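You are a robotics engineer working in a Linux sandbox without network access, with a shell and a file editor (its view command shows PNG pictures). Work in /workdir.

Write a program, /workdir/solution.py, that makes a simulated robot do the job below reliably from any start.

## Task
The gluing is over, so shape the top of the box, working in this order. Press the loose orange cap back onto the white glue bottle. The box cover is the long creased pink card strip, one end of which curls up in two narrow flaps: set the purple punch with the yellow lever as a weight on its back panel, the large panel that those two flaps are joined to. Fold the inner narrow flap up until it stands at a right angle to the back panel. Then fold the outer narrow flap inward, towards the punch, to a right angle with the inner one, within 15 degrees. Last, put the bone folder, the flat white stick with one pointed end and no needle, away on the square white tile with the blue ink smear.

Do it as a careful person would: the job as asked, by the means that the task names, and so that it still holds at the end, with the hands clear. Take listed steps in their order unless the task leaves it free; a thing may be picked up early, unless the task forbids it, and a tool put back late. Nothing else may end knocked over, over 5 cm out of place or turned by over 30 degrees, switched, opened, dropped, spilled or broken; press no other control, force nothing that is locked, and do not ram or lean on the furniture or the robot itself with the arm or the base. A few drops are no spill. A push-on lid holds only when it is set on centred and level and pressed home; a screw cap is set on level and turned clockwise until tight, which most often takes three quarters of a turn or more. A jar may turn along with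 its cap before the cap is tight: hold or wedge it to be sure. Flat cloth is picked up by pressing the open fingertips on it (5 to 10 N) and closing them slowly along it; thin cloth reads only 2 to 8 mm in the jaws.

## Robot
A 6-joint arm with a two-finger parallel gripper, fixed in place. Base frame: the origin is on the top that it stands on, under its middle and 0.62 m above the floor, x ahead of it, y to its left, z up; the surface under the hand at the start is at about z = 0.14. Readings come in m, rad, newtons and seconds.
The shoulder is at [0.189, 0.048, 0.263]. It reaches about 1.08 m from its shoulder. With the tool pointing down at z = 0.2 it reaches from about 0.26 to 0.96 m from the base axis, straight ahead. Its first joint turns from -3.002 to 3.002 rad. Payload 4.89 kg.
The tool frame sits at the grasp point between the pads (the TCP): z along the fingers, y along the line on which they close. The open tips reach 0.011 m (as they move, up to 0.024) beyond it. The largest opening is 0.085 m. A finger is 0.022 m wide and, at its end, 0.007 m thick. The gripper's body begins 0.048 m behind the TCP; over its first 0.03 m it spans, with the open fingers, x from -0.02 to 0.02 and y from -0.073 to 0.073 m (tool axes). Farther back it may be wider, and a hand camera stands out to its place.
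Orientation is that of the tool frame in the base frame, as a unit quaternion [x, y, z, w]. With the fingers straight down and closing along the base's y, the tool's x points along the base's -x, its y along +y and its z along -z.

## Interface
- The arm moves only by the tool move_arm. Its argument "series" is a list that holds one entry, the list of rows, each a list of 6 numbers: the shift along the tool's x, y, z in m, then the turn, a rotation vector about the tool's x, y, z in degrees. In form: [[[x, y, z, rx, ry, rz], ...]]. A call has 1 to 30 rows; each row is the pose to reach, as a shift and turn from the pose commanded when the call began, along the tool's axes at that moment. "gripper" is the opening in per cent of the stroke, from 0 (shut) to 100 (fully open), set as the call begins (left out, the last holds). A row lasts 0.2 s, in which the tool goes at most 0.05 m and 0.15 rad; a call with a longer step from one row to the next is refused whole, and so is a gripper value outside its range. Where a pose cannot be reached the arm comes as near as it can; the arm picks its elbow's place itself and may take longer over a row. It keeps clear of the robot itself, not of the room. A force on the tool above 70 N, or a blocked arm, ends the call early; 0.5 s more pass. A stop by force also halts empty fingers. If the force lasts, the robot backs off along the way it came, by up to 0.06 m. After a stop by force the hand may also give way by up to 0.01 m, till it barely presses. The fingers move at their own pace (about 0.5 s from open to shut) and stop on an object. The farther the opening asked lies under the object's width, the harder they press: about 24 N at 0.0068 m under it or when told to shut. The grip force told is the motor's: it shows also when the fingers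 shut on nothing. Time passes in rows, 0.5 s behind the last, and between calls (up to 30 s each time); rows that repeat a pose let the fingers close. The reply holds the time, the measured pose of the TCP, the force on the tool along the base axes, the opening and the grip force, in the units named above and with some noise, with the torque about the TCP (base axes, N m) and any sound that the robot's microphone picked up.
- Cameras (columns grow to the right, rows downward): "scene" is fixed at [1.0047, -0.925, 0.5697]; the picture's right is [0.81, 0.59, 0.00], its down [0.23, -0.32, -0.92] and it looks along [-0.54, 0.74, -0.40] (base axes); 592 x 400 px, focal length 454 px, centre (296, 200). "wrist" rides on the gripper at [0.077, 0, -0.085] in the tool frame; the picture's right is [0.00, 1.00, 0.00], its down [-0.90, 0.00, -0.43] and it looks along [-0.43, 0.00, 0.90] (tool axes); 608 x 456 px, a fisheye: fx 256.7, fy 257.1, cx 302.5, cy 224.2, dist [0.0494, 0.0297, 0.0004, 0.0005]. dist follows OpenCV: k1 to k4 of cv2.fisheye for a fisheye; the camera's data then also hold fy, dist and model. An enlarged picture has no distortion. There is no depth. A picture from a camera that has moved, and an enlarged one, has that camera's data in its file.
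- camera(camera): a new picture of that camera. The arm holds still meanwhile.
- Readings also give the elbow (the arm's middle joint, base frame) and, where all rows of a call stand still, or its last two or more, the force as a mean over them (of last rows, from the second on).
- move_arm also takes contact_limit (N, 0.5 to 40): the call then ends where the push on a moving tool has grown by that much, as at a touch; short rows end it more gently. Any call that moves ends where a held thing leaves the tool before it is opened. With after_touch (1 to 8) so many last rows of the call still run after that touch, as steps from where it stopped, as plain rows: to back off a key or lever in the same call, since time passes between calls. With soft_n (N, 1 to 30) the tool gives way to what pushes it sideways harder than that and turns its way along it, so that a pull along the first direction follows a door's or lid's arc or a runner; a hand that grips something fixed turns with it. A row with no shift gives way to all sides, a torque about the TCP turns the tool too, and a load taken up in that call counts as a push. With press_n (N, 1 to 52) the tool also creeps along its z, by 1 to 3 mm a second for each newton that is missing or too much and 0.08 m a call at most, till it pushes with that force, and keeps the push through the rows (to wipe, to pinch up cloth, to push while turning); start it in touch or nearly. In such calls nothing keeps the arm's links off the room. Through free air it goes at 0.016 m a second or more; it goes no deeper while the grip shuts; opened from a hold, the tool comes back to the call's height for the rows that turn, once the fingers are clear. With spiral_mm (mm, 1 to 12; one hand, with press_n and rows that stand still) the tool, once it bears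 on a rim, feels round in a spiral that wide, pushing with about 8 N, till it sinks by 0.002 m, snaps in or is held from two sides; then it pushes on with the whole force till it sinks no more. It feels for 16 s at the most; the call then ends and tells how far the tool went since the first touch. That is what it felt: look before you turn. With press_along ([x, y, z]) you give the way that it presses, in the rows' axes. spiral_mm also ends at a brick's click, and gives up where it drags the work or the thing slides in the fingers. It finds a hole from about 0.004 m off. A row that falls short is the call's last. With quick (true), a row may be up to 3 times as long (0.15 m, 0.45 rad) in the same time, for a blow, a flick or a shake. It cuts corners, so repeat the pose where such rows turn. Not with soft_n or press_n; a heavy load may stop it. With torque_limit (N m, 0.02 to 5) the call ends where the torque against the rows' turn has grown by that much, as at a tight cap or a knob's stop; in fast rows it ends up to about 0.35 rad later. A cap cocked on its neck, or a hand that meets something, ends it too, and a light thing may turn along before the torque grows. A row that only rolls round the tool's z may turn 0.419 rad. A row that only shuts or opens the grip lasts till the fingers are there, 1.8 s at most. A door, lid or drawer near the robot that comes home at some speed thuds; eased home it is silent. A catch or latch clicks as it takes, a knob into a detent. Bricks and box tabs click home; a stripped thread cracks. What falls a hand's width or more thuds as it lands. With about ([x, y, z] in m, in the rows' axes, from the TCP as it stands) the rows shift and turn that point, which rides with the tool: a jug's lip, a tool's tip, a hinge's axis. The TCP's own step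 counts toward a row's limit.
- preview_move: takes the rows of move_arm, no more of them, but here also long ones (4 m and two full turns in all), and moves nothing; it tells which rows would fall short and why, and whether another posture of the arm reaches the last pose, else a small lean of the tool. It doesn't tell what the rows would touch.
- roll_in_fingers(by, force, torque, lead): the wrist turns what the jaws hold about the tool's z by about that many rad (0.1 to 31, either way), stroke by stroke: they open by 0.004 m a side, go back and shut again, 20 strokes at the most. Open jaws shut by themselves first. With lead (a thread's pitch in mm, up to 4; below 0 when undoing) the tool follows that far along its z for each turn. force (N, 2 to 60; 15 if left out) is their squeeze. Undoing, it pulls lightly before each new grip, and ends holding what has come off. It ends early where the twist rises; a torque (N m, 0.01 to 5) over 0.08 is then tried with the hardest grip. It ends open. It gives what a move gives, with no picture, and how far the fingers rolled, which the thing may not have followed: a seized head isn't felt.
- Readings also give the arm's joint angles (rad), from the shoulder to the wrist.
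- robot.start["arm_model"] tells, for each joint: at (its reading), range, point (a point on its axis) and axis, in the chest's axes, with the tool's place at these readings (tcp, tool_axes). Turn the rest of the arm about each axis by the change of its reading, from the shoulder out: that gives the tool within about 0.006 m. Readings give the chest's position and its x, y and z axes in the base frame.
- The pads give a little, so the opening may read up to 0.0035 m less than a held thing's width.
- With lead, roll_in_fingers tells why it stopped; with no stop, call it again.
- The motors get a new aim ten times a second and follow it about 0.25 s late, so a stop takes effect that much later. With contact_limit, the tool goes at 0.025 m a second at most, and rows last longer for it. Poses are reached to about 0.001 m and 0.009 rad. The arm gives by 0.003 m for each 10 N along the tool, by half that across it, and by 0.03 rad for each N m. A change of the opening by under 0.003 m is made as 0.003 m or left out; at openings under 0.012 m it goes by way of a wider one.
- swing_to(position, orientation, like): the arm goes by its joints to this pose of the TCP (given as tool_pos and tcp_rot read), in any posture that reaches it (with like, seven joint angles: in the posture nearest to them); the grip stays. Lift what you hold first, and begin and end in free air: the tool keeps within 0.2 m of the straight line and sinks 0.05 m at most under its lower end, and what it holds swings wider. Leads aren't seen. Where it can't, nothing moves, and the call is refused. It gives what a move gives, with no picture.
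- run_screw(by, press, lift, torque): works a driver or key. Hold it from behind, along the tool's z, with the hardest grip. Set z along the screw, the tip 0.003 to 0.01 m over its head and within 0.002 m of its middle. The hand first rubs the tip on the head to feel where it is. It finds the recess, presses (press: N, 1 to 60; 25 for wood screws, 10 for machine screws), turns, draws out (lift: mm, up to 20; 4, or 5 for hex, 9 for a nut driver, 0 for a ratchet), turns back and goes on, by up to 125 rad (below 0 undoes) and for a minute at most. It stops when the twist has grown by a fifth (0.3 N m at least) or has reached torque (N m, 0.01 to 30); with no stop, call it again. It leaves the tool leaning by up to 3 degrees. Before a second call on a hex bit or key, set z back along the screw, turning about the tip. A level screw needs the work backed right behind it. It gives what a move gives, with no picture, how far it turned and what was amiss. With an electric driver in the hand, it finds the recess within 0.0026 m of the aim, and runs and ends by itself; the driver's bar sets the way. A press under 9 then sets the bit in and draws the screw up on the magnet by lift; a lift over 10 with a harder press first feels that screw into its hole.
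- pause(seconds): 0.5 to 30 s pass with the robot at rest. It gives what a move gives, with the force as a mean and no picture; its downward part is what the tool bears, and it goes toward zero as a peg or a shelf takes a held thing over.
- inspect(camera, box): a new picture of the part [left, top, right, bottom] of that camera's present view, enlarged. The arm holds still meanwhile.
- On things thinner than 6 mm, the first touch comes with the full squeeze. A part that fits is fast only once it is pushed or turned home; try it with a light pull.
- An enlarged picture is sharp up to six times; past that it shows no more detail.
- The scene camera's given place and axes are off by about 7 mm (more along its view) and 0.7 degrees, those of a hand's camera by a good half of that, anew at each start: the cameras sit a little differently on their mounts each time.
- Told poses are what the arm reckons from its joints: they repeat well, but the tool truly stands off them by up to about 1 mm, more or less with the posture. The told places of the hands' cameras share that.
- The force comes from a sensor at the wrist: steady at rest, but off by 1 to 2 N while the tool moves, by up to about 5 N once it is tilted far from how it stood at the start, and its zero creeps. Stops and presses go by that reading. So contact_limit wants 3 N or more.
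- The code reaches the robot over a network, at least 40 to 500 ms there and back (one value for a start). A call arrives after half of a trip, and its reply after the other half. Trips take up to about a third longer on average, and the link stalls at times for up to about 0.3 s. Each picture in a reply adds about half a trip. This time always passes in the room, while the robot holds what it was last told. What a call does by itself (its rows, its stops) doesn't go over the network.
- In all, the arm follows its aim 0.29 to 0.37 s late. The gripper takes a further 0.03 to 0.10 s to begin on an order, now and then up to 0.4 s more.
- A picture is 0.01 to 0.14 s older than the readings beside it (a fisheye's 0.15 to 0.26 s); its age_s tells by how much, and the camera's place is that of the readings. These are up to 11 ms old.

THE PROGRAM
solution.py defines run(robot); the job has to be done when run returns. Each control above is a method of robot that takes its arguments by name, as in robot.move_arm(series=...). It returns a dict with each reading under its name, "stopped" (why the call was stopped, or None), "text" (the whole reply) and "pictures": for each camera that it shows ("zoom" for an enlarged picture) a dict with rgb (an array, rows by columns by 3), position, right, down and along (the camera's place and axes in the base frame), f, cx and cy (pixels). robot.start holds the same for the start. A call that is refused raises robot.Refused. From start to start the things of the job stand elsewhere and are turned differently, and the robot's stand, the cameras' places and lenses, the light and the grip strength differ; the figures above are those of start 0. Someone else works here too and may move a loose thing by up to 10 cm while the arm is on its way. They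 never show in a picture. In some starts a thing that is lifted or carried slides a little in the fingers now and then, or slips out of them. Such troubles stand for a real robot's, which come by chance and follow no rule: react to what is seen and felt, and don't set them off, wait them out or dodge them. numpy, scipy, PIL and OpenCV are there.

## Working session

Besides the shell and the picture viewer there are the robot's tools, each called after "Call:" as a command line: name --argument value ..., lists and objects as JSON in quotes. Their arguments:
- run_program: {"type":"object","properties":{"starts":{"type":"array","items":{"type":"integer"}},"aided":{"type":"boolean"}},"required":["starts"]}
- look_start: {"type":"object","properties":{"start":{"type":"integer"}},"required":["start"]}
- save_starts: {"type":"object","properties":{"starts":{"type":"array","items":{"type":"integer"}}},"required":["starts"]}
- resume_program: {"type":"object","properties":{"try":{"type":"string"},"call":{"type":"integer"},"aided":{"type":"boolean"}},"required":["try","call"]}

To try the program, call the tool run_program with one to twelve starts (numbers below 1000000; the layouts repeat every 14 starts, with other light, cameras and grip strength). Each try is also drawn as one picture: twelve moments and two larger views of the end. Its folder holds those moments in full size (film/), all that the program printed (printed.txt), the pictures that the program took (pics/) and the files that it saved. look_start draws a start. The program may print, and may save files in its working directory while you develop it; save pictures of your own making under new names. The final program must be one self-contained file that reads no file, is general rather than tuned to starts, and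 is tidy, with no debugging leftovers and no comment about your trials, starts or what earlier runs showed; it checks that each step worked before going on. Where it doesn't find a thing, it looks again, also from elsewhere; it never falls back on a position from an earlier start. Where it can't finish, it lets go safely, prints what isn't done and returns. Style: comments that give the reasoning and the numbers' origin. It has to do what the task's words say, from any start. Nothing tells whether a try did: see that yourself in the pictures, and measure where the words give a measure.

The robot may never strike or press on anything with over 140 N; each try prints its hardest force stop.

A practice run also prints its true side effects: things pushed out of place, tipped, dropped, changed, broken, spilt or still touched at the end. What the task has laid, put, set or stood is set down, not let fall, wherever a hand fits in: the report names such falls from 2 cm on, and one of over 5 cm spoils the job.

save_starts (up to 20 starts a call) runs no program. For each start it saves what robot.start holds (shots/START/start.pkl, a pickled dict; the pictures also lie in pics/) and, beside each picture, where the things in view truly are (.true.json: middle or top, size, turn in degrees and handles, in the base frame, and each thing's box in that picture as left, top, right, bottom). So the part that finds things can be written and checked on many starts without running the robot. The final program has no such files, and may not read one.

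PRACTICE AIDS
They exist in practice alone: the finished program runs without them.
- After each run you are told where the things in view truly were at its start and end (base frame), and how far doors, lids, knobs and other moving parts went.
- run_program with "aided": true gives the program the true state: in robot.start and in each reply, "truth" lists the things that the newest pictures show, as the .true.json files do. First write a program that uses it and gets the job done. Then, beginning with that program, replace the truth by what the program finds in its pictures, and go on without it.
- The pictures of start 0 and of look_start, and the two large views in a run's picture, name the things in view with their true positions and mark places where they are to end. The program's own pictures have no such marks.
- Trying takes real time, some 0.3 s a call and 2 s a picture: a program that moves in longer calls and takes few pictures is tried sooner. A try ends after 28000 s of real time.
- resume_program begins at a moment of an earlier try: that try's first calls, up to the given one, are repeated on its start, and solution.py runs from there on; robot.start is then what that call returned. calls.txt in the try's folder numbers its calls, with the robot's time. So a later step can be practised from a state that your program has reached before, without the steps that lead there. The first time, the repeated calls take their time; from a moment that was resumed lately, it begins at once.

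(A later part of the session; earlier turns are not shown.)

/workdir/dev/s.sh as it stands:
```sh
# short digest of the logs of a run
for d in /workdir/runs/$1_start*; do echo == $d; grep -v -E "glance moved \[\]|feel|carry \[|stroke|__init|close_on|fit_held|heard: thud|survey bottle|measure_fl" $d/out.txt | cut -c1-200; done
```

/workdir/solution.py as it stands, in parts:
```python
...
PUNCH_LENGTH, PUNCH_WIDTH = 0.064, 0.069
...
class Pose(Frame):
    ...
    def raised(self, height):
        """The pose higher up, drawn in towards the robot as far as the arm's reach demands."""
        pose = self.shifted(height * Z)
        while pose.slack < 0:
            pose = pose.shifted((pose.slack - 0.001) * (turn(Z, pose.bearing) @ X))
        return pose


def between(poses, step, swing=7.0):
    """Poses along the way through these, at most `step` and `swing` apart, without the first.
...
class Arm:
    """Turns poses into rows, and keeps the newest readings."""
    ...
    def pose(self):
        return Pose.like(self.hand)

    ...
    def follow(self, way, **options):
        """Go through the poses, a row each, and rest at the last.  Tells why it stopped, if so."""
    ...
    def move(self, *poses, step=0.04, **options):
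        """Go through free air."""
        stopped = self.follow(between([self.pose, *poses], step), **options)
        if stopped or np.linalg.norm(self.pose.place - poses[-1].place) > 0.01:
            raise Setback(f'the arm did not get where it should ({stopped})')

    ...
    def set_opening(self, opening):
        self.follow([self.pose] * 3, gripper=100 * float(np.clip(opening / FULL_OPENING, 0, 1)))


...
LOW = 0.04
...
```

Call:
run_program --starts '[31,32,33,34,35,36,37,38,39,40]' --aided true

```text
start 31: the program ran to its end; ended at 320 s after 129 calls; force stops 0; side effects: none; picture: runs/019_start31/film.png
truly, at the start (base frame, m): glue bottle middle [0.726, -0.328, 0.206], turned -48.0 degrees; corner punch middle [0.676, -0.228, 0.155], turned 45.0 degrees; box cover back panel top [0.65, -0.47, 0.141], turned 90.0 degrees; box top flap middle [0.588, -0.47, 0.147], turned to 21.9 degrees (shut 90.0, open 0.0); flowered closing flap middle [0.569, -0.47, 0.166], turned to 57.0 degrees (shut 90.0, open 0.0); bone folder middle [0.784, -0.608, 0.143], turned -60.0 degrees; ink mixing tile middle [0.534, -0.083, 0.144], turned 12.0 degrees; gift card blank middle [0.411, -0.196, 0.14], turned -3.0 degrees; gift card blank middle [0.343, -0.2, 0.14], turned 2.0 degrees; greeting card front middle [0.369, -0.065, 0.161], turned to 32.0 degrees (shut 0.0, open 180.0); gift card blank middle [0.479, -0.2, 0.14], turned 1.0 degrees; folded greeting card middle [0.375, -0.065, 0.14], turned 3.0 degrees; cork piercing mat middle [0.41, -0.335, 0.143], turned 2.0 degrees; gift card blank middle [0.547, -0.196, 0.14], turned 4.0 degrees; corner punch lever middle [0.657, -0.209, 0.174], turned to -0.0 degrees (shut 0.0, open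 30.0); rubber stamp middle [0.415, 0.055, 0.167], turned -6.0 degrees
truly, at the end (base frame, m): glue bottle middle [0.727, -0.329, 0.206], turned -48.0 degrees; corner punch middle [0.657, -0.47, 0.156], turned -91.0 degrees; box cover back panel top [0.652, -0.47, 0.141], turned 90.0 degrees; box top flap middle [0.606, -0.47, 0.158], turned to 89.2 degrees (shut 90.0, open 0.0); flowered closing flap middle [0.618, -0.47, 0.176], turned to 87.2 degrees (shut 90.0, open 0.0); bone folder middle [0.533, -0.082, 0.15], turned -32.0 degrees; ink mixing tile middle [0.534, -0.083, 0.144], turned 12.0 degrees; corner punch lever middle [0.684, -0.47, 0.175], turned to -0.0 degrees (shut 0.0, open 30.0); glue bottle cap middle [0.727, -0.329, 0.262], turned 0.0 degrees; box cover middle [0.652, -0.47, 0.14], turned 90.0 degrees; box bottom flap middle [0.715, -0.47, 0.142], turned to 5.2 degrees (shut 90.0, open 0.0); box front flap middle [0.777, -0.47, 0.157], turned to 11.9 degrees (shut 90.0, open 0.0); cork piercing mat middle [0.41, -0.335, 0.143], turned 2.0 degrees; gift card blank middle [0.547, -0.196, 0.14], turned 4.0 degrees; gift card blank middle [0.479, -0.2, 0.14], turned 1.0 degrees; gift card blank middle [0.411, -0.196, 0.14], turned -3.0 degrees
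truly, parts that move: box top flap turns from 90 (shut) to 0 (open) degrees: 21.9 at the start, 21.9 to 89.2 on the way, 89.2 at the end; flowered closing flap turns from 90 (shut) to 0 (open) degrees: 57 at the start, 57 to 87.2 on the way, 87.2 at the end; greeting card front turns from 0 (shut) to 180 (open) degrees: 32 at the start, 32 to 32 on the way, 32 at the end; corner punch lever turns from 0 (shut) to 30 (open) degrees: -0 at the start, -0 to -0 on the way, -0 at the end; spray button slides from 0 (shut) to 6 (open) mm: -0 at the start, -0 to -0 on the way, -0 at the end; box front flap turns from 90 (shut) to 0 (open) degrees: 12 at the start, 11.9 to 12 on the way, 11.9 at the end; box bottom flap turns from 90 (shut) to 0 (open) degrees: 5.4 at the start, 5.2 to 5.4 on the way, 5.2 at the end
All steps are done.

start 32: the program ran to its end; ended at 373 s after 153 calls; force stops 1, the hardest at 70 N; side effects: none; picture: runs/019_start32/film.png
truly, at the start (base frame, m): glue bottle middle [0.685, -0.231, 0.206], turned -59.0 degrees; corner punch middle [0.679, -0.332, 0.155], turned 127.0 degrees; box cover back panel top [0.65, -0.47, 0.141], turned 90.0 degrees; box top flap middle [0.588, -0.47, 0.147], turned to 21.9 degrees (shut 90.0, open 0.0); flowered closing flap middle [0.569, -0.47, 0.166], turned to 57.0 degrees (shut 90.0, open 0.0); bone folder middle [0.549, -0.467, 0.143], turned -120.0 degrees; ink mixing tile middle [0.562, -0.1, 0.144], turned 76.0 degrees; ink blending tool middle [0.49, 0.055, 0.172], turned 0.0 degrees; rubber stamp middle [0.415, 0.055, 0.167], turned -6.0 degrees; ink pad middle [0.51, 0.145, 0.146], turned 0.0 degrees; ink pad middle [0.375, 0.145, 0.146], turned 0.0 degrees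; rubber stamp middle [0.345, 0.055, 0.167], turned 4.0 degrees; plywood coaster blank middle [0.565, 0.055, 0.142], turned -4.0 degrees; red ink pad lid middle [0.51, 0.217, 0.142], turned to 180.0 degrees (shut 0.0, open 180.0); blue ink pad lid middle [0.375, 0.217, 0.142], turned to 180.0 degrees (shut 0.0, open 180.0); greeting card front middle [0.369, -0.065, 0.161], turned to 32.0 degrees (shut 0.0, open 180.0)
truly, at the end (base frame, m): glue bottle middle [0.685, -0.231, 0.206], turned -59.0 degrees; corner punch middle [0.66, -0.472, 0.156], turned -90.0 degrees; box cover back panel top [0.652, -0.47, 0.141], turned 90.0 degrees; box top flap middle [0.607, -0.47, 0.158], turned to 90.7 degrees (shut 90.0, open 0.0); flowered closing flap middle [0.619, -0.47, 0.176], turned to 87.9 degrees (shut 90.0, open 0.0); bone folder middle [0.562, -0.102, 0.151], turned 31.0 degrees; ink mixing tile middle [0.562, -0.1, 0.144], turned 76.0 degrees; corner punch lever middle [0.687, -0.472, 0.175], turned to -0.0 degrees (shut 0.0, open 30.0); box cover middle [0.652, -0.47, 0.14], turned 90.0 degrees; box bottom flap middle [0.716, -0.47, 0.142], turned to 5.2 degrees (shut 90.0, open 0.0); box front flap middle [0.777, -0.47, 0.157], turned to 11.9 degrees (shut 90.0, open 0.0); glue bottle cap middle [0.685, -0.231, 0.262], turned -1.0 degrees; cork piercing mat middle [0.41, -0.335, 0.143], turned 2.0 degrees; gift card blank middle [0.547, -0.196, 0.14], turned 4.0 degrees; gift card blank middle [0.479, -0.2, 0.14], turned 1.0 degrees; gift card blank middle [0.411, -0.196, 0.14], turned -3.0 degrees
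truly, parts that move: box top flap turns from 90 (shut) to 0 (open) degrees: 21.9 at the start, 21.9 to 90.7 on the way, 90.7 at the end; flowered closing flap turns from 90 (shut) to 0 (open) degrees: 57 at the start, 57 to 87.9 on the way, 87.9 at the end; red ink pad lid turns from 0 (shut) to 180 (open) degrees: 180 at the start, 180 to 180 on the way, 180 at the end; blue ink pad lid turns from 0 (shut) to 180 (open) degrees: 180 at the start, 180 to 180 on the way, 180 at the end; greeting card front turns from 0 (shut) to 180 (open) degrees: 32 at the start, 32 to 32 on the way, 32 at the end; corner punch lever turns from 0 (shut) to 30 (open) degrees: -0 at the start, -0 to -0 on the way, -0 at the end; spray button slides from 0 (shut) to 6 (open) mm: -0 at the start, -0 to -0 on the way, -0 at the end; box front flap turns from 90 (shut) to 0 (open) degrees: 12 at the start, 11.9 to 12 on the way, 11.9 at the end
All steps are done.

start 33: the program ran to its end; ended at 266 s after 108 calls; force stops 0; side effects: none; picture: runs/019_start33/film.png
truly, at the start (base frame, m): glue bottle middle [0.67, -0.235, 0.206], turned -136.0 degrees; corner punch middle [0.648, -0.37, 0.155], turned -154.0 degrees; box cover back panel top [0.65, -0.47, 0.141], turned 90.0 degrees; box top flap middle [0.588, -0.47, 0.147], turned to 21.9 degrees (shut 90.0, open 0.0); flowered closing flap middle [0.569, -0.47, 0.166], turned to 57.0 degrees (shut 90.0, open 0.0); bone folder middle [0.678, -0.607, 0.143], turned -39.0 degrees; ink mixing tile middle [0.547, -0.083, 0.144], turned -22.0 degrees; cork piercing mat middle [0.41, -0.335, 0.143], turned 2.0 degrees; gift card blank middle [0.411, -0.196, 0.14], turned -3.0 degrees; gift card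 blank middle [0.479, -0.2, 0.14], turned 1.0 degrees; gift card blank middle [0.343, -0.2, 0.14], turned 2.0 degrees; gift card blank middle [0.547, -0.196, 0.14], turned 4.0 degrees; greeting card front middle [0.369, -0.065, 0.161], turned to 32.0 degrees (shut 0.0, open 180.0); folded greeting card middle [0.375, -0.065, 0.14], turned 3.0 degrees; corner punch lever middle [0.66, -0.394, 0.174], turned to -0.0 degrees (shut 0.0, open 30.0); box cover middle [0.65, -0.47, 0.14], turned 90.0 degrees
truly, at the end (base frame, m): glue bottle middle [0.67, -0.235, 0.206], turned -136.0 degrees; corner punch middle [0.658, -0.47, 0.156], turned -90.0 degrees; box cover back panel top [0.652, -0.47, 0.141], turned 90.0 degrees; box top flap middle [0.606, -0.47, 0.158], turned to 89.7 degrees (shut 90.0, open 0.0); flowered closing flap middle [0.618, -0.47, 0.176], turned to 86.2 degrees (shut 90.0, open 0.0); bone folder middle [0.548, -0.082, 0.15], turned -51.0 degrees; ink mixing tile middle [0.547, -0.083, 0.144], turned -22.0 degrees; corner punch lever middle [0.685, -0.47, 0.175], turned to -0.0 degrees (shut 0.0, open 30.0); box cover middle [0.652, -0.47, 0.14], turned 90.0 degrees; box bottom flap middle [0.716, -0.47, 0.142], turned to 5.2 degrees (shut 90.0, open 0.0); glue bottle cap middle [0.67, -0.235, 0.262], turned 1.0 degrees; box front flap middle [0.777, -0.47, 0.157], turned to 11.9 degrees (shut 90.0, open 0.0); cork piercing mat middle [0.41, -0.335, 0.143], turned 2.0 degrees; gift card blank middle [0.547, -0.196, 0.14], turned 4.0 degrees; gift card blank middle [0.479, -0.2, 0.14], turned 1.0 degrees; gift card blank middle [0.411, -0.196, 0.14], turned -3.0 degrees
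truly, parts that move: box top flap turns from 90 (shut) to 0 (open) degrees: 21.9 at the start, 21.9 to 89.7 on the way, 89.7 at the end; flowered closing flap turns from 90 (shut) to 0 (open) degrees: 57 at the start, 57 to 86.2 on the way, 86.2 at the end; greeting card front turns from 0 (shut) to 180 (open) degrees: 32 at the start, 32 to 32 on the way, 32 at the end; corner punch lever turns from 0 (shut) to 30 (open) degrees: -0 at the start, -0 to -0 on the way, -0 at the end; spray button slides from 0 (shut) to 6 (open) mm: -0 at the start, -0 to -0 on the way, -0 at the end; box front flap turns from 90 (shut) to 0 (open) degrees: 12 at the start, 11.9 to 12 on the way, 11.9 at the end; box bottom flap turns from 90 (shut) to 0 (open) degrees: 5.4 at the start, 5.2 to 5.4 on the way, 5.2 at the end
All steps are done.

start 34: the program ran to its end; ended at 379 s after 150 calls; force stops 0; side effects: none; picture: runs/019_start34/film.png
truly, at the start (base frame, m): glue bottle middle [0.714, -0.268, 0.206], turned -151.0 degrees; corner punch middle [0.632, -0.273, 0.155], turned -152.0 degrees; box cover back panel top [0.65, -0.47, 0.141], turned 90.0 degrees; box top flap middle [0.588, -0.47, 0.147], turned to 21.9 degrees (shut 90.0, open 0.0); flowered closing flap middle [0.569, -0.47, 0.166], turned to 57.0 degrees (shut 90.0, open 0.0); bone folder middle [0.591, -0.546, 0.143], turned 2.0 degrees; ink mixing tile middle [0.564, -0.095, 0.144], turned -37.0 degrees; ink blending tool middle [0.49, 0.055, 0.172], turned 0.0 degrees; plywood coaster blank middle [0.565, 0.055, 0.142], turned -4.0 degrees; word sticker middle [0.761, 0.057, 0.198], turned -19.0 degrees; word sticker middle [0.749, 0.024, 0.177], turned -19.0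 degrees; rubber stamp middle [0.415, 0.055, 0.167], turned -6.0 degrees; spray bottle cap middle [0.822, -0.094, 0.246], turned 150.0 degrees; spray button middle [0.822, -0.094, 0.248], slid to -0.0 (shut 0.0, open 0.006); ink pad middle [0.51, 0.145, 0.146], turned 0.0 degrees; greeting card front middle [0.369, -0.065, 0.161], turned to 32.0 degrees (shut 0.0, open 180.0)
truly, at the end (base frame, m): glue bottle middle [0.715, -0.268, 0.206], turned -150.0 degrees; corner punch middle [0.657, -0.47, 0.156], turned -90.0 degrees; box cover back panel top [0.652, -0.47, 0.141], turned 90.0 degrees; box top flap middle [0.606, -0.47, 0.158], turned to 89.3 degrees (shut 90.0, open 0.0); flowered closing flap middle [0.619, -0.47, 0.176], turned to 86.7 degrees (shut 90.0, open 0.0); bone folder middle [0.564, -0.095, 0.151], turned -52.0 degrees; ink mixing tile middle [0.564, -0.095, 0.144], turned -37.0 degrees; corner punch lever middle [0.684, -0.47, 0.175], turned to -0.0 degrees (shut 0.0, open 30.0); box cover middle [0.652, -0.47, 0.14], turned 90.0 degrees; box bottom flap middle [0.716, -0.47, 0.142], turned to 5.2 degrees (shut 90.0, open 0.0); glue bottle cap middle [0.715, -0.268, 0.262], turned -2.0 degrees; box front flap middle [0.777, -0.47, 0.157], turned to 11.9 degrees (shut 90.0, open 0.0); cork piercing mat middle [0.41, -0.335, 0.143], turned 2.0 degrees; gift card blank middle [0.547, -0.196, 0.14], turned 4.0 degrees; gift card blank middle [0.479, -0.2, 0.14], turned 1.0 degrees; gift card blank middle [0.411, -0.196, 0.14], turned -3.0 degrees
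truly, parts that move: box top flap turns from 90 (shut) to 0 (open) degrees: 21.9 at the start, 21.9 to 89.3 on the way, 89.3 at the end; flowered closing flap turns from 90 (shut) to 0 (open) degrees: 57 at the start, 57 to 86.7 on the way, 86.7 at the end; spray button slides from 0 (shut) to 6 (open) mm: -0 at the start, -0 to -0 on the way, -0 at the end; greeting card front turns from 0 (shut) to 180 (open) degrees: 32 at the start, 32 to 32 on the way, 32 at the end; corner punch lever turns from 0 (shut) to 30 (open) degrees: -0 at the start, -0 to -0 on the way, -0 at the end; box front flap turns from 90 (shut) to 0 (open) degrees: 12 at the start, 11.9 to 12 on the way, 11.9 at the end; box bottom flap turns from 90 (shut) to 0 (open) degrees: 5.4 at the start, 5.2 to 5.4 on the way, 5.2 at the end
All steps are done.

start 35: the program ran to its end; ended at 293 s after 121 calls; force stops 0; side effects: none; picture: runs/019_start35/film.png
truly, at the start (base frame, m): glue bottle middle [0.806, -0.222, 0.206], turned -41.0 degrees; corner punch middle [0.668, -0.351, 0.155], turned 87.0 degrees; box cover back panel top [0.65, -0.47, 0.141], turned 90.0 degrees; box top flap middle [0.588, -0.47, 0.147], turned to 21.9 degrees (shut 90.0, open 0.0); flowered closing flap middle [0.569, -0.47, 0.166], turned to 57.0 degrees (shut 90.0, open 0.0); bone folder middle [0.656, -0.56, 0.143], turned -154.0 degrees; ink mixing tile middle [0.456, -0.088, 0.144], turned -9.0 degrees; cork piercing mat middle [0.41, -0.335, 0.143], turned 2.0 degrees; gift card blank middle [0.343, -0.2, 0.14], turned 2.0 degrees; gift card blank middle [0.411, -0.196, 0.14], turned -3.0 degrees; gift card blank middle [0.479, -0.2, 0.14], turned 1.0 degrees;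 corner punch lever middle [0.641, -0.35, 0.174], turned to -0.0 degrees (shut 0.0, open 30.0)
truly, at the end (base frame, m): glue bottle middle [0.807, -0.221, 0.206], turned -41.0 degrees; corner punch middle [0.659, -0.469, 0.156], turned -91.0 degrees; box cover back panel top [0.651, -0.47, 0.141], turned 90.0 degrees; box top flap middle [0.605, -0.47, 0.158], turned to 89.9 degrees (shut 90.0, open 0.0); flowered closing flap middle [0.618, -0.47, 0.176], turned to 89.3 degrees (shut 90.0, open 0.0); bone folder middle [0.456, -0.09, 0.151], turned -143.0 degrees; ink mixing tile middle [0.456, -0.088, 0.144], turned -8.0 degrees; corner punch lever middle [0.686, -0.47, 0.175], turned to -0.0 degrees (shut 0.0, open 30.0); box cover middle [0.651, -0.47, 0.14], turned 90.0 degrees; box bottom flap middle [0.715, -0.47, 0.142], turned to 5.2 degrees (shut 90.0, open 0.0); box front flap middle [0.776, -0.47, 0.157], turned to 11.9 degrees (shut 90.0, open 0.0); cork piercing mat middle [0.41, -0.335, 0.143], turned 2.0 degrees; glue bottle cap middle [0.807, -0.221, 0.262], turned 0.0 degrees; gift card blank middle [0.547, -0.196, 0.14], turned 4.0 degrees; gift card blank middle [0.479, -0.2, 0.14], turned 1.0 degrees; gift card blank middle [0.411, -0.196, 0.14], turned -3.0 degrees
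truly, parts that move: box top flap turns from 90 (shut) to 0 (open) degrees: 21.9 at the start, 21.9 to 89.9 on the way, 89.9 at the end; flowered closing flap turns from 90 (shut) to 0 (open) degrees: 57 at the start, 57 to 89.3 on the way, 89.3 at the end; corner punch lever turns from 0 (shut) to 30 (open) degrees: -0 at the start, -0 to -0 on the way, -0 at the end; spray button slides from 0 (shut) to 6 (open) mm: -0 at the start, -0 to -0 on the way, -0 at the end; box front flap turns from 90 (shut) to 0 (open) degrees: 12 at the start, 11.9 to 12 on the way, 11.9 at the end; box bottom flap turns from 90 (shut) to 0 (open) degrees: 5.4 at the start, 5.2 to 5.4 on the way, 5.2 at the end; greeting card front turns from 0 (shut) to 180 (open) degrees: 32 at the start, 32 to 32 on the way, 32 at the end
All steps are done.

start 36: the program ran to its end; ended at 279 s after 111 calls; force stops 0; side effects: none; picture: runs/019_start36/film.png
truly, at the start (base frame, m): glue bottle middle [0.731, -0.398, 0.206], turned -23.0 degrees; corner punch middle [0.701, -0.218, 0.155], turned 100.0 degrees; box cover back panel top [0.7, -0.47, 0.141], turned 90.0 degrees; box top flap middle [0.638, -0.47, 0.147], turned to 21.9 degrees (shut 90.0, open 0.0); flowered closing flap middle [0.619, -0.47, 0.166], turned to 57.0 degrees (shut 90.0, open 0.0); bone folder middle [0.771, -0.611, 0.143], turned 20.0 degrees; ink mixing tile middle [0.598, -0.069, 0.144], turned -35.0 degrees; cork piercing mat middle [0.46, -0.335, 0.143], turned 2.0 degrees; gift card blank middle [0.461, -0.196, 0.14], turned -3.0 degrees; gift card blank middle [0.393, -0.2, 0.14], turned 2.0 degrees; gift card blank middle [0.529, -0.2, 0.14], turned 1.0 degrees;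 gift card blank middle [0.597, -0.196, 0.14], turned 4.0 degrees; greeting card front middle [0.419, -0.065, 0.161], turned to 32.0 degrees (shut 0.0, open 180.0); corner punch lever middle [0.674, -0.223, 0.174], turned to -0.0 degrees (shut 0.0, open 30.0); folded greeting card middle [0.425, -0.065, 0.14], turned 3.0 degrees
truly, at the end (base frame, m): glue bottle middle [0.732, -0.398, 0.206], turned -22.0 degrees; corner punch middle [0.71, -0.467, 0.156], turned -61.0 degrees; box cover back panel top [0.702, -0.47, 0.141], turned 90.0 degrees; box top flap middle [0.656, -0.469, 0.158], turned to 88.8 degrees (shut 90.0, open 0.0); flowered closing flap middle [0.668, -0.47, 0.176], turned to 86.7 degrees (shut 90.0, open 0.0); bone folder middle [0.599, -0.067, 0.15], turned -170.0 degrees; ink mixing tile middle [0.598, -0.069, 0.144], turned -35.0 degrees; glue bottle cap middle [0.732, -0.398, 0.262], turned 1.0 degrees; corner punch lever middle [0.734, -0.454, 0.175], turned to -0.0 degrees (shut 0.0, open 30.0); box cover middle [0.702, -0.47, 0.14], turned 90.0 degrees; box bottom flap middle [0.766, -0.47, 0.141], turned to 1.1 degrees (shut 90.0, open 0.0); box front flap middle [0.828, -0.471, 0.151], turned to 11.8 degrees (shut 90.0, open 0.0); cork piercing mat middle [0.46, -0.335, 0.143], turned 2.0 degrees; gift card blank middle [0.597, -0.196, 0.14], turned 4.0 degrees; gift card blank middle [0.529, -0.2, 0.14], turned 1.0 degrees; gift card blank middle [0.461, -0.196, 0.14], turned -3.0 degrees
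truly, parts that move: box top flap turns from 90 (shut) to 0 (open) degrees: 21.9 at the start, 21.9 to 88.8 on the way, 88.8 at the end; flowered closing flap turns from 90 (shut) to 0 (open) degrees: 57 at the start, 57 to 86.7 on the way, 86.7 at the end; greeting card front turns from 0 (shut) to 180 (open) degrees: 32 at the start, 32 to 32 on the way, 32 at the end; corner punch lever turns from 0 (shut) to 30 (open) degrees: -0 at the start, -0 to -0 on the way, -0 at the end; spray button slides from 0 (shut) to 6 (open) mm: -0 at the start, -0 to -0 on the way, -0 at the end; box bottom flap turns from 90 (shut) to 0 (open) degrees: 5.4 at the start, 1.1 to 5.4 on the way, 1.1 at the end; box front flap turns from 90 (shut) to 0 (open) degrees: 12 at the start, 11.8 to 12 on the way, 11.8 at the end
All steps are done.

start 37: the program ran to its end; ended at 292 s after 122 calls; force stops 0; side effects: none; picture: runs/019_start37/film.png
truly, at the start (base frame, m): glue bottle middle [0.661, -0.379, 0.206], turned 134.0 degrees; corner punch middle [0.693, -0.302, 0.155], turned -99.0 degrees; box cover back panel top [0.7, -0.47, 0.141], turned 90.0 degrees; box top flap middle [0.638, -0.47, 0.147], turned to 21.9 degrees (shut 90.0, open 0.0); flowered closing flap middle [0.619, -0.47, 0.166], turned to 57.0 degrees (shut 90.0, open 0.0); bone folder middle [0.646, -0.607, 0.143], turned -38.0 degrees; ink mixing tile middle [0.537, -0.054, 0.144], turned -86.0 degrees; gift card blank middle [0.597, -0.196, 0.14], turned 4.0 degrees; gift card blank middle [0.529, -0.2, 0.14], turned 1.0 degrees; greeting card front middle [0.419, -0.065, 0.161], turned to 32.0 degrees (shut 0.0, open 180.0); gift card blank middle [0.461, -0.196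, 0.14], turned -3.0 degrees; folded greeting card middle [0.425, -0.065, 0.14], turned 3.0 degrees; ink blending tool middle [0.54, 0.055, 0.172], turned 0.0 degrees; corner punch lever middle [0.72, -0.306, 0.174], turned to -0.0 degrees (shut 0.0, open 30.0); wet wipe pack middle [0.772, -0.102, 0.15]; plywood coaster blank middle [0.615, 0.055, 0.142], turned -4.0 degrees
truly, at the end (base frame, m): glue bottle middle [0.662, -0.379, 0.206], turned 134.0 degrees; corner punch middle [0.709, -0.468, 0.156], turned 180.0 degrees; box cover back panel top [0.703, -0.47, 0.141], turned 90.0 degrees; box top flap middle [0.658, -0.47, 0.158], turned to 92.8 degrees (shut 90.0, open 0.0); flowered closing flap middle [0.671, -0.47, 0.175], turned to 88.4 degrees (shut 90.0, open 0.0); bone folder middle [0.538, -0.053, 0.15], turned -56.0 degrees; ink mixing tile middle [0.537, -0.054, 0.144], turned -86.0 degrees; glue bottle cap middle [0.662, -0.379, 0.262], turned 0.0 degrees; corner punch lever middle [0.709, -0.495, 0.175], turned to -0.0 degrees (shut 0.0, open 30.0); box cover middle [0.703, -0.47, 0.14], turned 90.0 degrees; box bottom flap middle [0.767, -0.47, 0.142], turned to 4.7 degrees (shut 90.0, open 0.0); box front flap middle [0.828, -0.47, 0.156], turned to 11.8 degrees (shut 90.0, open 0.0); cork piercing mat middle [0.46, -0.335, 0.143], turned 2.0 degrees; gift card blank middle [0.597, -0.196, 0.14], turned 4.0 degrees; gift card blank middle [0.529, -0.2, 0.14], turned 1.0 degrees; gift card blank middle [0.461, -0.196, 0.14], turned -3.0 degrees
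truly, parts that move: box top flap turns from 90 (shut) to 0 (open) degrees: 21.9 at the start, 21.9 to 92.8 on the way, 92.8 at the end; flowered closing flap turns from 90 (shut) to 0 (open) degrees: 57 at the start, 57 to 88.4 on the way, 88.4 at the end; greeting card front turns from 0 (shut) to 180 (open) degrees: 32 at the start, 32 to 32 on the way, 32 at the end; corner punch lever turns from 0 (shut) to 30 (open) degrees: -0 at the start, -0 to -0 on the way, -0 at the end; spray button slides from 0 (shut) to 6 (open) mm: -0 at the start, -0 to -0 on the way, -0 at the end; box bottom flap turns from 90 (shut) to 0 (open) degrees: 5.4 at the start, 4.7 to 5.4 on the way, 4.7 at the end; box front flap turns from 90 (shut) to 0 (open) degrees: 12 at the start, 11.8 to 12 on the way, 11.8 at the end
All steps are done.

start 38: the program ran to its end; ended at 586 s after 241 calls; force stops 0; side effects: none; picture: runs/019_start38/film.png
truly, at the start (base frame, m): glue bottle middle [0.765, -0.254, 0.206], turned -4.0 degrees; corner punch middle [0.663, -0.249, 0.155], turned 180.0 degrees; box cover back panel top [0.65, -0.47, 0.141], turned 90.0 degrees; box top flap middle [0.588, -0.47, 0.147], turned to 21.9 degrees (shut 90.0, open 0.0); flowered closing flap middle [0.569, -0.47, 0.166], turned to 57.0 degrees (shut 90.0, open 0.0); bone folder middle [0.842, -0.576, 0.143], turned 53.0 degrees; ink mixing tile middle [0.482, -0.094, 0.144], turned -179.0 degrees; cork piercing mat middle [0.41, -0.335, 0.143], turned 2.0 degrees; gift card blank middle [0.343, -0.2, 0.14], turned 2.0 degrees
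truly, at the end (base frame, m): glue bottle middle [0.765, -0.254, 0.206], turned -4.0 degrees; corner punch middle [0.658, -0.469, 0.156], turned -90.0 degrees; box cover back panel top [0.653, -0.47, 0.141], turned 90.0 degrees; box top flap middle [0.607, -0.47, 0.158], turned to 88.7 degrees (shut 90.0, open 0.0); flowered closing flap middle [0.619, -0.47, 0.176], turned to 88.6 degrees (shut 90.0, open 0.0); bone folder middle [0.483, -0.093, 0.15], turned -149.0 degrees; ink mixing tile middle [0.482, -0.094, 0.144], turned -179.0 degrees; corner punch lever middle [0.685, -0.469, 0.175], turned to -0.0 degrees (shut 0.0, open 30.0); box cover middle [0.653, -0.47, 0.14], turned 90.0 degrees; box bottom flap middle [0.717, -0.47, 0.142], turned to 5.2 degrees (shut 90.0, open 0.0); box front flap middle [0.778, -0.469, 0.157], turned to 11.9 degrees (shut 90.0, open 0.0); glue bottle cap middle [0.765, -0.254, 0.262], turned 1.0 degrees; cork piercing mat middle [0.41, -0.335, 0.143], turned 2.0 degrees; gift card blank middle [0.547, -0.196, 0.14], turned 4.0 degrees; gift card blank middle [0.479, -0.2, 0.14], turned 1.0 degrees; gift card blank middle [0.411, -0.196, 0.14], turned -3.0 degrees
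truly, parts that move: box top flap turns from 90 (shut) to 0 (open) degrees: 21.9 at the start, 21.8 to 88.7 on the way, 88.7 at the end; flowered closing flap turns from 90 (shut) to 0 (open) degrees: 57 at the start, 57 to 88.6 on the way, 88.6 at the end; corner punch lever turns from 0 (shut) to 30 (open) degrees: -0 at the start, -0 to -0 on the way, -0 at the end; spray button slides from 0 (shut) to 6 (open) mm: -0 at the start, -0 to -0 on the way, -0 at the end; box front flap turns from 90 (shut) to 0 (open) degrees: 12 at the start, 11.9 to 12 on the way, 11.9 at the end; box bottom flap turns from 90 (shut) to 0 (open) degrees: 5.4 at the start, 5.2 to 5.4 on the way, 5.2 at the end; greeting card front turns from 0 (shut) to 180 (open) degrees: 32 at the start, 32 to 32 on the way, 32 at the end
All steps are done.

start 39: the program ran to its end; ended at 285 s after 117 calls; force stops 0; side effects: none; picture: runs/019_start39/film.png
truly, at the start (base frame, m): glue bottle middle [0.681, -0.221, 0.206], turned -20.0 degrees; corner punch middle [0.737, -0.388, 0.155], turned 12.0 degrees; box cover back panel top [0.7, -0.47, 0.141], turned 90.0 degrees; box top flap middle [0.638, -0.47, 0.147], turned to 21.9 degrees (shut 90.0, open 0.0); flowered closing flap middle [0.619, -0.47, 0.166], turned to 57.0 degrees (shut 90.0, open 0.0); bone folder middle [0.76, -0.542, 0.143], turned 12.0 degrees; ink mixing tile middle [0.561, -0.087, 0.144], turned 164.0 degrees; greeting card front middle [0.419, -0.065, 0.161], turned to 32.0 degrees (shut 0.0, open 180.0); ink blending tool middle [0.54, 0.055, 0.172], turned 0.0 degrees; folded greeting card middle [0.425, -0.065, 0.14], turned 3.0 degrees; gift card blank middle [0.529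, -0.2, 0.14], turned 1.0 degrees; gift card blank middle [0.597, -0.196, 0.14], turned 4.0 degrees; gift card blank middle [0.461, -0.196, 0.14], turned -3.0 degrees; rubber stamp middle [0.465, 0.055, 0.167], turned -6.0 degrees; plywood coaster blank middle [0.615, 0.055, 0.142], turned -4.0 degrees; rubber stamp middle [0.395, 0.055, 0.167], turned 4.0 degrees
truly, at the end (base frame, m): glue bottle middle [0.681, -0.221, 0.206], turned -20.0 degrees; corner punch middle [0.709, -0.47, 0.156], turned -90.0 degrees; box cover back panel top [0.702, -0.47, 0.141], turned 90.0 degrees; box top flap middle [0.656, -0.47, 0.158], turned to 90.0 degrees (shut 90.0, open 0.0); flowered closing flap middle [0.668, -0.47, 0.176], turned to 88.3 degrees (shut 90.0, open 0.0); bone folder middle [0.56, -0.089, 0.151], turned -46.0 degrees; ink mixing tile middle [0.561, -0.087, 0.144], turned 164.0 degrees; corner punch lever middle [0.736, -0.47, 0.175], turned to -0.0 degrees (shut 0.0, open 30.0); box cover middle [0.702, -0.47, 0.14], turned 90.0 degrees; box bottom flap middle [0.765, -0.47, 0.142], turned to 5.2 degrees (shut 90.0, open 0.0); glue bottle cap middle [0.681, -0.221, 0.262], turned -2.0 degrees; box front flap middle [0.827, -0.47, 0.157], turned to 11.9 degrees (shut 90.0, open 0.0); cork piercing mat middle [0.46, -0.335, 0.143], turned 2.0 degrees; gift card blank middle [0.597, -0.196, 0.14], turned 4.0 degrees; gift card blank middle [0.529, -0.2, 0.14], turned 1.0 degrees; gift card blank middle [0.461, -0.196, 0.14], turned -3.0 degrees
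truly, parts that move: box top flap turns from 90 (shut) to 0 (open) degrees: 21.9 at the start, 21.9 to 90 on the way, 90 at the end; flowered closing flap turns from 90 (shut) to 0 (open) degrees: 57 at the start, 57 to 88.3 on the way, 88.3 at the end; greeting card front turns from 0 (shut) to 180 (open) degrees: 32 at the start, 32 to 32 on the way, 32 at the end; corner punch lever turns from 0 (shut) to 30 (open) degrees: -0 at the start, -0 to -0 on the way, -0 at the end; spray button slides from 0 (shut) to 6 (open) mm: -0 at the start, -0 to -0 on the way, -0 at the end; box bottom flap turns from 90 (shut) to 0 (open) degrees: 5.4 at the start, 5.2 to 5.4 on the way, 5.2 at the end; box front flap turns from 90 (shut) to 0 (open) degrees: 12 at the start, 11.9 to 12 on the way, 11.9 at the end
All steps are done.

start 40: the program ran to its end; ended at 270 s after 111 calls; force stops 0; side effects: none; picture: runs/019_start40/film.png
truly, at the start (base frame, m): glue bottle middle [0.788, -0.237, 0.206], turned -24.0 degrees; corner punch middle [0.674, -0.218, 0.155], turned 115.0 degrees; box cover back panel top [0.65, -0.47, 0.141], turned 90.0 degrees; box top flap middle [0.588, -0.47, 0.147], turned to 21.9 degrees (shut 90.0, open 0.0); flowered closing flap middle [0.569, -0.47, 0.166], turned to 57.0 degrees (shut 90.0, open 0.0); bone folder middle [0.725, -0.615, 0.143], turned -119.0 degrees; ink mixing tile middle [0.513, -0.096, 0.144], turned 89.0 degrees; ink blending tool middle [0.49, 0.055, 0.172], turned 0.0 degrees; rubber stamp middle [0.415, 0.055, 0.167], turned -6.0 degrees; plywood coaster blank middle [0.565, 0.055, 0.142], turned -4.0 degrees; greeting card front middle [0.369, -0.065, 0.161], turned to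 32.0 degrees (shut 0.0, open 180.0); ink pad middle [0.51, 0.145, 0.146], turned 0.0 degrees; folded greeting card middle [0.375, -0.065, 0.14], turned 3.0 degrees; rubber stamp middle [0.345, 0.055, 0.167], turned 4.0 degrees; ink pad middle [0.375, 0.145, 0.146], turned 0.0 degrees; word sticker middle [0.761, 0.057, 0.198], turned -19.0 degrees
truly, at the end (base frame, m): glue bottle middle [0.789, -0.236, 0.206], turned -24.0 degrees; corner punch middle [0.656, -0.471, 0.156], turned -90.0 degrees; box cover back panel top [0.651, -0.47, 0.141], turned 90.0 degrees; box top flap middle [0.605, -0.47, 0.158], turned to 91.0 degrees (shut 90.0, open 0.0); flowered closing flap middle [0.618, -0.47, 0.176], turned to 88.2 degrees (shut 90.0, open 0.0); bone folder middle [0.512, -0.096, 0.15], turned -151.0 degrees; ink mixing tile middle [0.513, -0.096, 0.144], turned 89.0 degrees; corner punch lever middle [0.683, -0.471, 0.175], turned to -0.0 degrees (shut 0.0, open 30.0); box cover middle [0.651, -0.47, 0.14], turned 90.0 degrees; box bottom flap middle [0.714, -0.47, 0.142], turned to 4.9 degrees (shut 90.0, open 0.0); box front flap middle [0.776, -0.47, 0.157], turned to 11.9 degrees (shut 90.0, open 0.0); cork piercing mat middle [0.41, -0.335, 0.143], turned 2.0 degrees; glue bottle cap middle [0.789, -0.236, 0.262], turned 0.0 degrees; gift card blank middle [0.547, -0.196, 0.14], turned 4.0 degrees; gift card blank middle [0.479, -0.2, 0.14], turned 1.0 degrees; gift card blank middle [0.411, -0.196, 0.14], turned -3.0 degrees
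truly, parts that move: box top flap turns from 90 (shut) to 0 (open) degrees: 21.9 at the start, 21.8 to 91 on the way, 91 at the end; flowered closing flap turns from 90 (shut) to 0 (open) degrees: 57 at the start, 57 to 88.2 on the way, 88.2 at the end; greeting card front turns from 0 (shut) to 180 (open) degrees: 32 at the start, 32 to 32 on the way, 32 at the end; corner punch lever turns from 0 (shut) to 30 (open) degrees: -0 at the start, -0 to -0 on the way, -0 at the end; spray button slides from 0 (shut) to 6 (open) mm: -0 at the start, -0 to -0 on the way, -0 at the end; box front flap turns from 90 (shut) to 0 (open) degrees: 12 at the start, 11.9 to 12 on the way, 11.9 at the end; box bottom flap turns from 90 (shut) to 0 (open) degrees: 5.4 at the start, 4.9 to 5.4 on the way, 4.9 at the end
All steps are done.
```

```bash
cd /workdir && sh dev/s.sh 019; echo; cat runs/019_start32/out.txt | cut -c1-220
```

```text
== /workdir/runs/019_start31
    28 heard: snap 86.9
   TRUTH 90 227.8 bone folder now [0.837, -0.584, 0.143] by [0.053 0.024 0.   ] tilt 0
 91 glance moved ['folder'] folder(-11.4 -4.9 -0.4 y1) 
put the bone folder on the tile: planning anew, as the folder moved
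   TRUTH 92 231.4 bone folder now [0.861, -0.573, 0.143] by [0.015 0.007 0.   ] tilt 0
100 glance moved ['folder'] folder(-1.5 0.3 -0.4 y-0) 
put the bone folder on the tile: planning anew, as the folder moved
All steps are done.
== /workdir/runs/019_start32
    40 heard: snap 110.2
   STOP 57 stopped in row 2: the force on the tool passed its limit at 70 N (the readings are from after the stop); the commanded pose is now the measured one
set the punch on the back panel: the arm did not get where it should (stopped in row 2: the force on the tool passed its limit at 70 N (the readings are from after the stop); the commanded pose is now
All steps are done.
== /workdir/runs/019_start33
    27 heard: snap 88.0
All steps are done.
== /workdir/runs/019_start34
    40 heard: snap 113.5
   STOP 58 stopped in row 12: the held thing left the tool; the commanded pose is now the measured one
   SLIDE 58 150.9 punch [53.1 37.7 27.7 -1. ] [0.6202, -0.4023, 0.2009]
set the punch on the back panel: the arm did not get where it should (stopped in row 12: the held thing left the tool; the commanded pose is now the measured one)
All steps are done.
== /workdir/runs/019_start35
    40 heard: snap 109.1
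All steps are done.
== /workdir/runs/019_start36
    27 heard: snap 84.2
All steps are done.
== /workdir/runs/019_start37
    27 heard: snap 84.5
All steps are done.
== /workdir/runs/019_start38
    39 heard: snap 107.9
   STOP 56 stopped in row 14: the held thing left the tool; the commanded pose is now the measured one
   SLIDE 56 142.7 punch [-0.  30.  39.6 -3. ] [0.6617, -0.3502, 0.2026]
set the punch on the back panel: the arm did not get where it should (stopped in row 14: the held thing left the tool; the commanded pose is now the measured one)
   TRUTH 133 321.8 bone folder now [0.815, -0.547, 0.143] by [-0.027  0.029  0.   ] tilt 0
   STOP 146 stopped in row 27: the held thing left the tool; the commanded pose is now the measured one
   SLIDE 146 355.1 folder [ -8.8 -30.4  42.6   0. ] [0.4791, -0.4065, 0.2072]
put the bone folder on the tile: the arm did not get where it should (stopped in row 27: the held thing left the tool; the commanded pose is now the measured one)
   TRUTH 170 420.6 bone folder now [0.455, -0.459, 0.143] by [-0.044 -0.004  0.   ] tilt 0
   TRUTH 171 None bone folder now [0.426, -0.461, 0.143] by [-0.029 -0.002  0.   ] tilt 0
171 glance moved ['folder'] folder(51.6 5.3 0.4 y-0) 
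put the bone folder on the tile: planning anew, as the folder moved
   TRUTH 172 424.2 bone folder now [0.406, -0.462, 0.143] by [-0.02  -0.001  0.   ] tilt 0
180 glance moved ['folder'] folder(2.4 0.8 0.4 y-1) 
put the bone folder on the tile: planning anew, as the folder moved
   STOP 196 stopped in row 9: the held thing left the tool; the commanded pose is now the measured one
   SLIDE 196 473.2 folder [ -6.1 -17.4  37.    4. ] [0.4642, -0.4121, 0.2057]
put the bone folder on the tile: the arm did not get where it should (stopped in row 9: the held thing left the tool; the commanded pose is now the measured one)
All steps are done.
== /workdir/runs/019_start39
    38 heard: snap 104.2
All steps are done.
== /workdir/runs/019_start40
    27 heard: snap 84.7
   SLIDE 47 125.9 punch [-0.7 -0.9  2.   3. ] [0.6568, -0.4514, 0.2]
   SLIDE 97 239.4 folder [ 0.3 -0.4  3.2  0. ] [0.5123, -0.2506, 0.2046]
All steps are done.

  0 __init__ None 
 13 survey bottle(0.4 -0.7 -0.6 y0) punch(-0.1 -1.1 -0.4 y1) card(1.4 -0.5 -0.6 y-0 20.5/21.9 55.0/57.0) tile(0.2 -0.6 -0.9 y0) folder(0.9 0.2 -0.1 y0) cap(0.3 -0.9 -0.6 y0) table 0.1394 [35s]
 15 glance moved [] cap(0.6 -1.3 -0.6 y0) 
 17 glance moved [] cap(0.6 -0.3 -0.6 y0) 
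 19 feel False above far by -0.1 
 20 close_on cap [0.8009, -0.3504, 0.1743] y-2 p-0 w0.0167  
 22 carry [0.6851, -0.231, 0.3176] y-2 p-0 
 23 glance moved [] bottle(0.9 -0.4 -0.6 y0) 
 25 feel True above far by 8.7 
 32 glance moved [] bottle(0.9 -0.6 -0.6 y0) 
 34 glance moved [] bottle(0.9 -0.6 -0.6 y-0) 
 36 glance moved [] bottle(1.2 -0.7 -0.6 y-0) 
 38 feel True above far by 6.9 
    40 heard: snap 110.2
 43 glance moved [] bottle(1.1 -0.6 -0.6 y0) 
 48 measure_flaps card(1.1 -0.4 -0.6 y0 19.3/21.9 59.8/57.0) 
 51 glance moved [] punch(-0.4 -0.8 -0.4 y2) 
 53 glance moved [] punch(0.1 0.0 -0.4 y3) 
 55 feel False above far by 0.7 
 56 close_on punch [0.6794, -0.3321, 0.1633] y-140 p-0 w0.0675  
   STOP 57 stopped in row 2: the force on the tool passed its limit at 70 N (the readings are from after the stop); the commanded pose is now the measured one
set the punch on the back panel: the arm did not get where it should (stopped in row 2: the force on the tool passed its limit at 70 N (the readings are from after the stop); the commanded pose is now the measured one)
 59 carry [0.679, -0.3323, 0.203] y-140 p-1 
 60 feel True above far by 9.3 
 76 survey bottle(0.7 -0.9 -0.6 y0) card(1.1 -0.5 -0.6 y0 18.8/21.9 59.8/57.0) tile(0.4 -0.7 -0.9 y0) folder(1.2 0.8 -0.1 y0) punch(0.2 -0.8 -0.4 y0) table 0.1394 [14s]
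 82 measure_flaps card(0.5 -0.5 -0.6 y0 20.1/21.9 59.9/57.0) 
 85 glance moved [] punch(0.6 -0.9 -0.4 y0) 
 87 glance moved [] punch(1.3 -0.8 -0.4 y-1) 
 89 feel False above far by 0.0 
 90 close_on punch [0.6761, -0.3271, 0.1629] y-143 p0 w0.0671  
 92 carry [0.6573, -0.4709, 0.2044] y0 p0 
 93 glance moved [] card(0.5 -0.5 -0.6 y0 20.1/21.9 59.9/57.0) 
 94 feel True above far by 7.8 
 98 glance moved [] punch(1.9 -0.8 -0.4 y1) 
103 measure_flaps card(0.6 -0.5 -0.6 y0 20.6/21.9 59.3/57.0) 
106 glance moved [] card(0.6 -0.5 -0.6 y0 20.6/21.9 59.3/57.0) 
117 measure_flaps card(0.6 -0.3 -0.6 y-0 89.1/88.9 57.2/57.0) 
117 stroke [0.597, -0.4579, 0.2606] y-60 p-30 [3s]
120 glance moved [] card(0.6 -0.3 -0.6 y-0 89.1/88.9 57.2/57.0) 
130 measure_flaps card(0.7 -0.3 -0.6 y-0 90.4/90.7 87.4/87.9) 
130 stroke [0.5995, -0.4578, 0.2612] y-60 p-30 [3s]
133 glance moved [] folder(0.4 -1.1 -0.1 y0) 
135 glance moved [] folder(0.1 -1.6 -0.1 y0) 
137 feel True above far by 5.8 
139 close_on folder [0.5387, -0.4878, 0.1642] y-120 p0 w0.0196  
141 carry [0.5811, -0.0892, 0.2049] y31 p-0 
142 glance moved [] tile(0.4 -0.7 -0.9 y0) 
143 feel True above far by 8.4 
147 glance moved [] tile(0.2 -0.9 -0.9 y0) folder(0.2 -0.1 -1.1 y0) 
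152 measure_flaps card(0.7 -0.5 -0.6 y0 90.9/90.7 87.0/87.9) 
All steps are done.
```

```bash
cd /workdir && ls runs/019_start32 && sed -n 52,62p runs/019_start32/calls.txt | cut -c1-700; ls runs/019_start32/pics | head -40
```

```text
calls.txt
film
film.png
log.pkl
out.txt
pics
printed.txt
solution.py
52 134.9 s move_arm
53 135.0 s camera
54 137.3 s move_arm
55 140.0 s move_arm
56 141.6 s move_arm
57 142.6 s move_arm
58 143.8 s move_arm
59 146.0 s move_arm
60 149.3 s move_arm
61 151.2 s move_arm
62 152.5 s move_arm
000_scene.json
000_scene.png
000_wrist.json
000_wrist.png
003_wrist.json
003_wrist.png
006_wrist.json
006_wrist.png
008_wrist.json
008_wrist.png
011_wrist.json
011_wrist.png
013_wrist.json
013_wrist.png
016_wrist.json
016_wrist.png
019_wrist.json
019_wrist.png
021_wrist.json
021_wrist.png
029_wrist.json
029_wrist.png
041_wrist.json
041_wrist.png
043_wrist.json
043_wrist.png
046_wrist.json
046_wrist.png
055_wrist.json
055_wrist.png
058_wrist.json
058_wrist.png
062_wrist.json
062_wrist.png
065_wrist.json
065_wrist.png
068_wrist.json
068_wrist.png
084_wrist.json
084_wrist.png
```

```bash
cd /workdir && cp solution.py dev/keep_solution.py && cat >> solution.py <<'EOF'

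def run(robot):
    def show(t,r): _print(t,np.round(r['tool_pos'],4).tolist(),np.round(Rotation.from_quat(r['tcp_rot']).as_euler('xyz',degrees=True),1).tolist(),r['ft_force'],r['torque'],r['gripper_width'],r['gripper_force'],r['stopped'],[(t['name'],t['centre'],t.get('tilt'),t.get('yaw')) for t in r.get('truth',[]) if t['name']=='corner punch'])
    arm=Arm(robot); show('start',robot.start)
    arm.set_opening(PUNCH_WIDTH-0.012); show('closed',arm.readings)
    show('pause',robot.pause(seconds=0.5))
    r=robot.inspect(camera='scene',box=[240,130,420,260])
    arm.follow(between([arm.pose,arm.pose.raised(LOW)],0.01)); show('lift',arm.readings)
EOF
```

```text
(no output)
```

Call:
resume_program --try "runs/019_start32" --call 55 --aided true

```text
start 32: the program ran to its end; ended at 145 s after 4 calls; force stops 1, the hardest at 70 N; side effects: corner punch is still touched; picture: runs/020_start32/film.png
truly, at the start (base frame, m): glue bottle middle [0.685, -0.231, 0.206], turned -59.0 degrees; corner punch middle [0.679, -0.332, 0.155], turned 127.0 degrees; box cover back panel top [0.65, -0.47, 0.141], turned 90.0 degrees; box top flap middle [0.588, -0.47, 0.147], turned to 21.9 degrees (shut 90.0, open 0.0); flowered closing flap middle [0.569, -0.47, 0.166], turned to 57.0 degrees (shut 90.0, open 0.0); bone folder middle [0.549, -0.467, 0.143], turned -120.0 degrees; ink mixing tile middle [0.562, -0.1, 0.144], turned 76.0 degrees; ink blending tool middle [0.49, 0.055, 0.172], turned 0.0 degrees; rubber stamp middle [0.415, 0.055, 0.167], turned -6.0 degrees; ink pad middle [0.51, 0.145, 0.146], turned 0.0 degrees; ink pad middle [0.375, 0.145, 0.146], turned 0.0 degrees; rubber stamp middle [0.345, 0.055, 0.167], turned 4.0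 degrees; plywood coaster blank middle [0.565, 0.055, 0.142], turned -4.0 degrees; red ink pad lid middle [0.51, 0.217, 0.142], turned to 180.0 degrees (shut 0.0, open 180.0); blue ink pad lid middle [0.375, 0.217, 0.142], turned to 180.0 degrees (shut 0.0, open 180.0); greeting card front middle [0.369, -0.065, 0.161], turned to 32.0 degrees (shut 0.0, open 180.0)
truly, at the end (base frame, m): glue bottle middle [0.685, -0.231, 0.206], turned -59.0 degrees; corner punch middle [0.679, -0.332, 0.195], turned 129.0 degrees; box cover back panel top [0.65, -0.47, 0.141], turned 90.0 degrees; box top flap middle [0.588, -0.47, 0.147], turned to 21.9 degrees (shut 90.0, open 0.0); flowered closing flap middle [0.569, -0.47, 0.166], turned to 57.0 degrees (shut 90.0, open 0.0); bone folder middle [0.549, -0.467, 0.143], turned -120.0 degrees; ink mixing tile middle [0.562, -0.1, 0.144], turned 76.0 degrees; corner punch lever middle [0.658, -0.349, 0.213], turned to -0.0 degrees (shut 0.0, open 30.0); glue bottle cap middle [0.685, -0.231, 0.262], turned -1.0 degrees; box cover middle [0.65, -0.47, 0.14], turned 90.0 degrees; box bottom flap middle [0.713, -0.47, 0.142], turned to 5.4 degrees (shut 90.0, open 0.0); box front flap middle [0.775, -0.47, 0.157], turned to 12.0 degrees (shut 90.0, open 0.0); gift card blank middle [0.547, -0.196, 0.14], turned 4.0 degrees; paper scrap middle [0.788, -0.141, 0.141], its own corners [[0.782, -0.15, 0.143], [0.796, -0.148, 0.141], [0.794, -0.132, 0.142], [0.78, -0.134, 0.141]], 100% lying open; wet wipe pack middle [0.722, -0.102, 0.15]; gift card blank middle [0.479, -0.2, 0.14], turned 1.0 degrees
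truly, parts that move: box top flap turns from 90 (shut) to 0 (open) degrees: 21.9 at the start, 21.9 to 21.9 on the way, 21.9 at the end; flowered closing flap turns from 90 (shut) to 0 (open) degrees: 57 at the start, 57 to 57 on the way, 57 at the end; red ink pad lid turns from 0 (shut) to 180 (open) degrees: 180 at the start, 180 to 180 on the way, 180 at the end; blue ink pad lid turns from 0 (shut) to 180 (open) degrees: 180 at the start, 180 to 180 on the way, 180 at the end; greeting card front turns from 0 (shut) to 180 (open) degrees: 32 at the start, 32 to 32 on the way, 32 at the end; corner punch lever turns from 0 (shut) to 30 (open) degrees: -0 at the start, -0 to -0 on the way, -0 at the end; spray button slides from 0 (shut) to 6 (open) mm: -0 at the start, -0 to -0 on the way, -0 at the end; box front flap turns from 90 (shut) to 0 (open) degrees: 12 at the start, 12 to 12 on the way, 12 at the end
start [0.6792, -0.3322, 0.1613] [179.9, 0.0, 39.7] [0.2, 0.0, 0.3] [0.02, 0.03, 0.01] 0.0851 0.1 None [('corner punch', [0.679, -0.332, 0.155], 0, 127.0)]
closed [0.6793, -0.3323, 0.1633] [-179.5, 0.2, 39.7] [-0.9, -0.1, 5.5] [0.23, 0.06, 0.02] 0.0675 39.1 None [('corner punch', [0.679, -0.332, 0.156], 1, 128.0)]
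pause [0.6793, -0.3324, 0.1644] [-179.9, 0.1, 39.7] [-1.1, 0.8, 3.7] [-0.04, -0.16, 0.02] 0.0656 32.0 the force on the tool passed its limit at 70 N (the readings are from after the stop); the commanded pose is now the measured one [('corner punch', [0.68, -0.333, 0.155], 0, 129.0)]
lift [0.6791, -0.3322, 0.2037] [180.0, 0.3, 39.7] [-0.1, -0.1, -1.6] [0.03, -0.04, -0.01] 0.0656 41.9 None [('corner punch', [0.679, -0.332, 0.195], 0, 129.0)]
```

```bash
cd /workdir && cp dev/keep_solution.py solution.py && cat >> solution.py <<'EOF'

def run(robot):
    def show(t,r): _print(t,r['time_s'],np.round(r['tool_pos'],4).tolist(),np.round(Rotation.from_quat(r['tcp_rot']).as_euler('xyz',degrees=True),1).tolist(),r['ft_force'],r['torque'],r['gripper_width'],r['gripper_force'],(r['stopped'] or '')[:50],[(t['centre'],t.get('tilt'),t.get('yaw')) for t in r.get('truth',[]) if t['name']=='corner punch'])
    arm=Arm(robot); show('start',robot.start); p0=arm.pose
    arm.set_opening(PUNCH_WIDTH+0.004); show('near',arm.readings)
    arm.follow([arm.pose.raised(0.002),arm.pose.raised(0.004)]+[arm.pose.raised(0.004)]*2,gripper=100*(PUNCH_WIDTH-0.012)/0.085); show('closed rising',arm.readings)
    for i in range(2):
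        arm.readings=robot.pause(seconds=0.5); show('pause',arm.readings)
    for k in range(6):
        arm.set_opening(0.085); arm.follow([replace(p0,yaw=p0.yaw+(3,-3,5,-5,0,2)[k])]*3); show('open',arm.readings)
        arm.set_opening(PUNCH_WIDTH-0.012); show('  closed',arm.readings)
        arm.readings=robot.pause(seconds=1); show('  pause',arm.readings)
    arm.set_opening(0.085); arm.move(arm.pose.raised(0.06))
EOF
```

```text
(no output)
```

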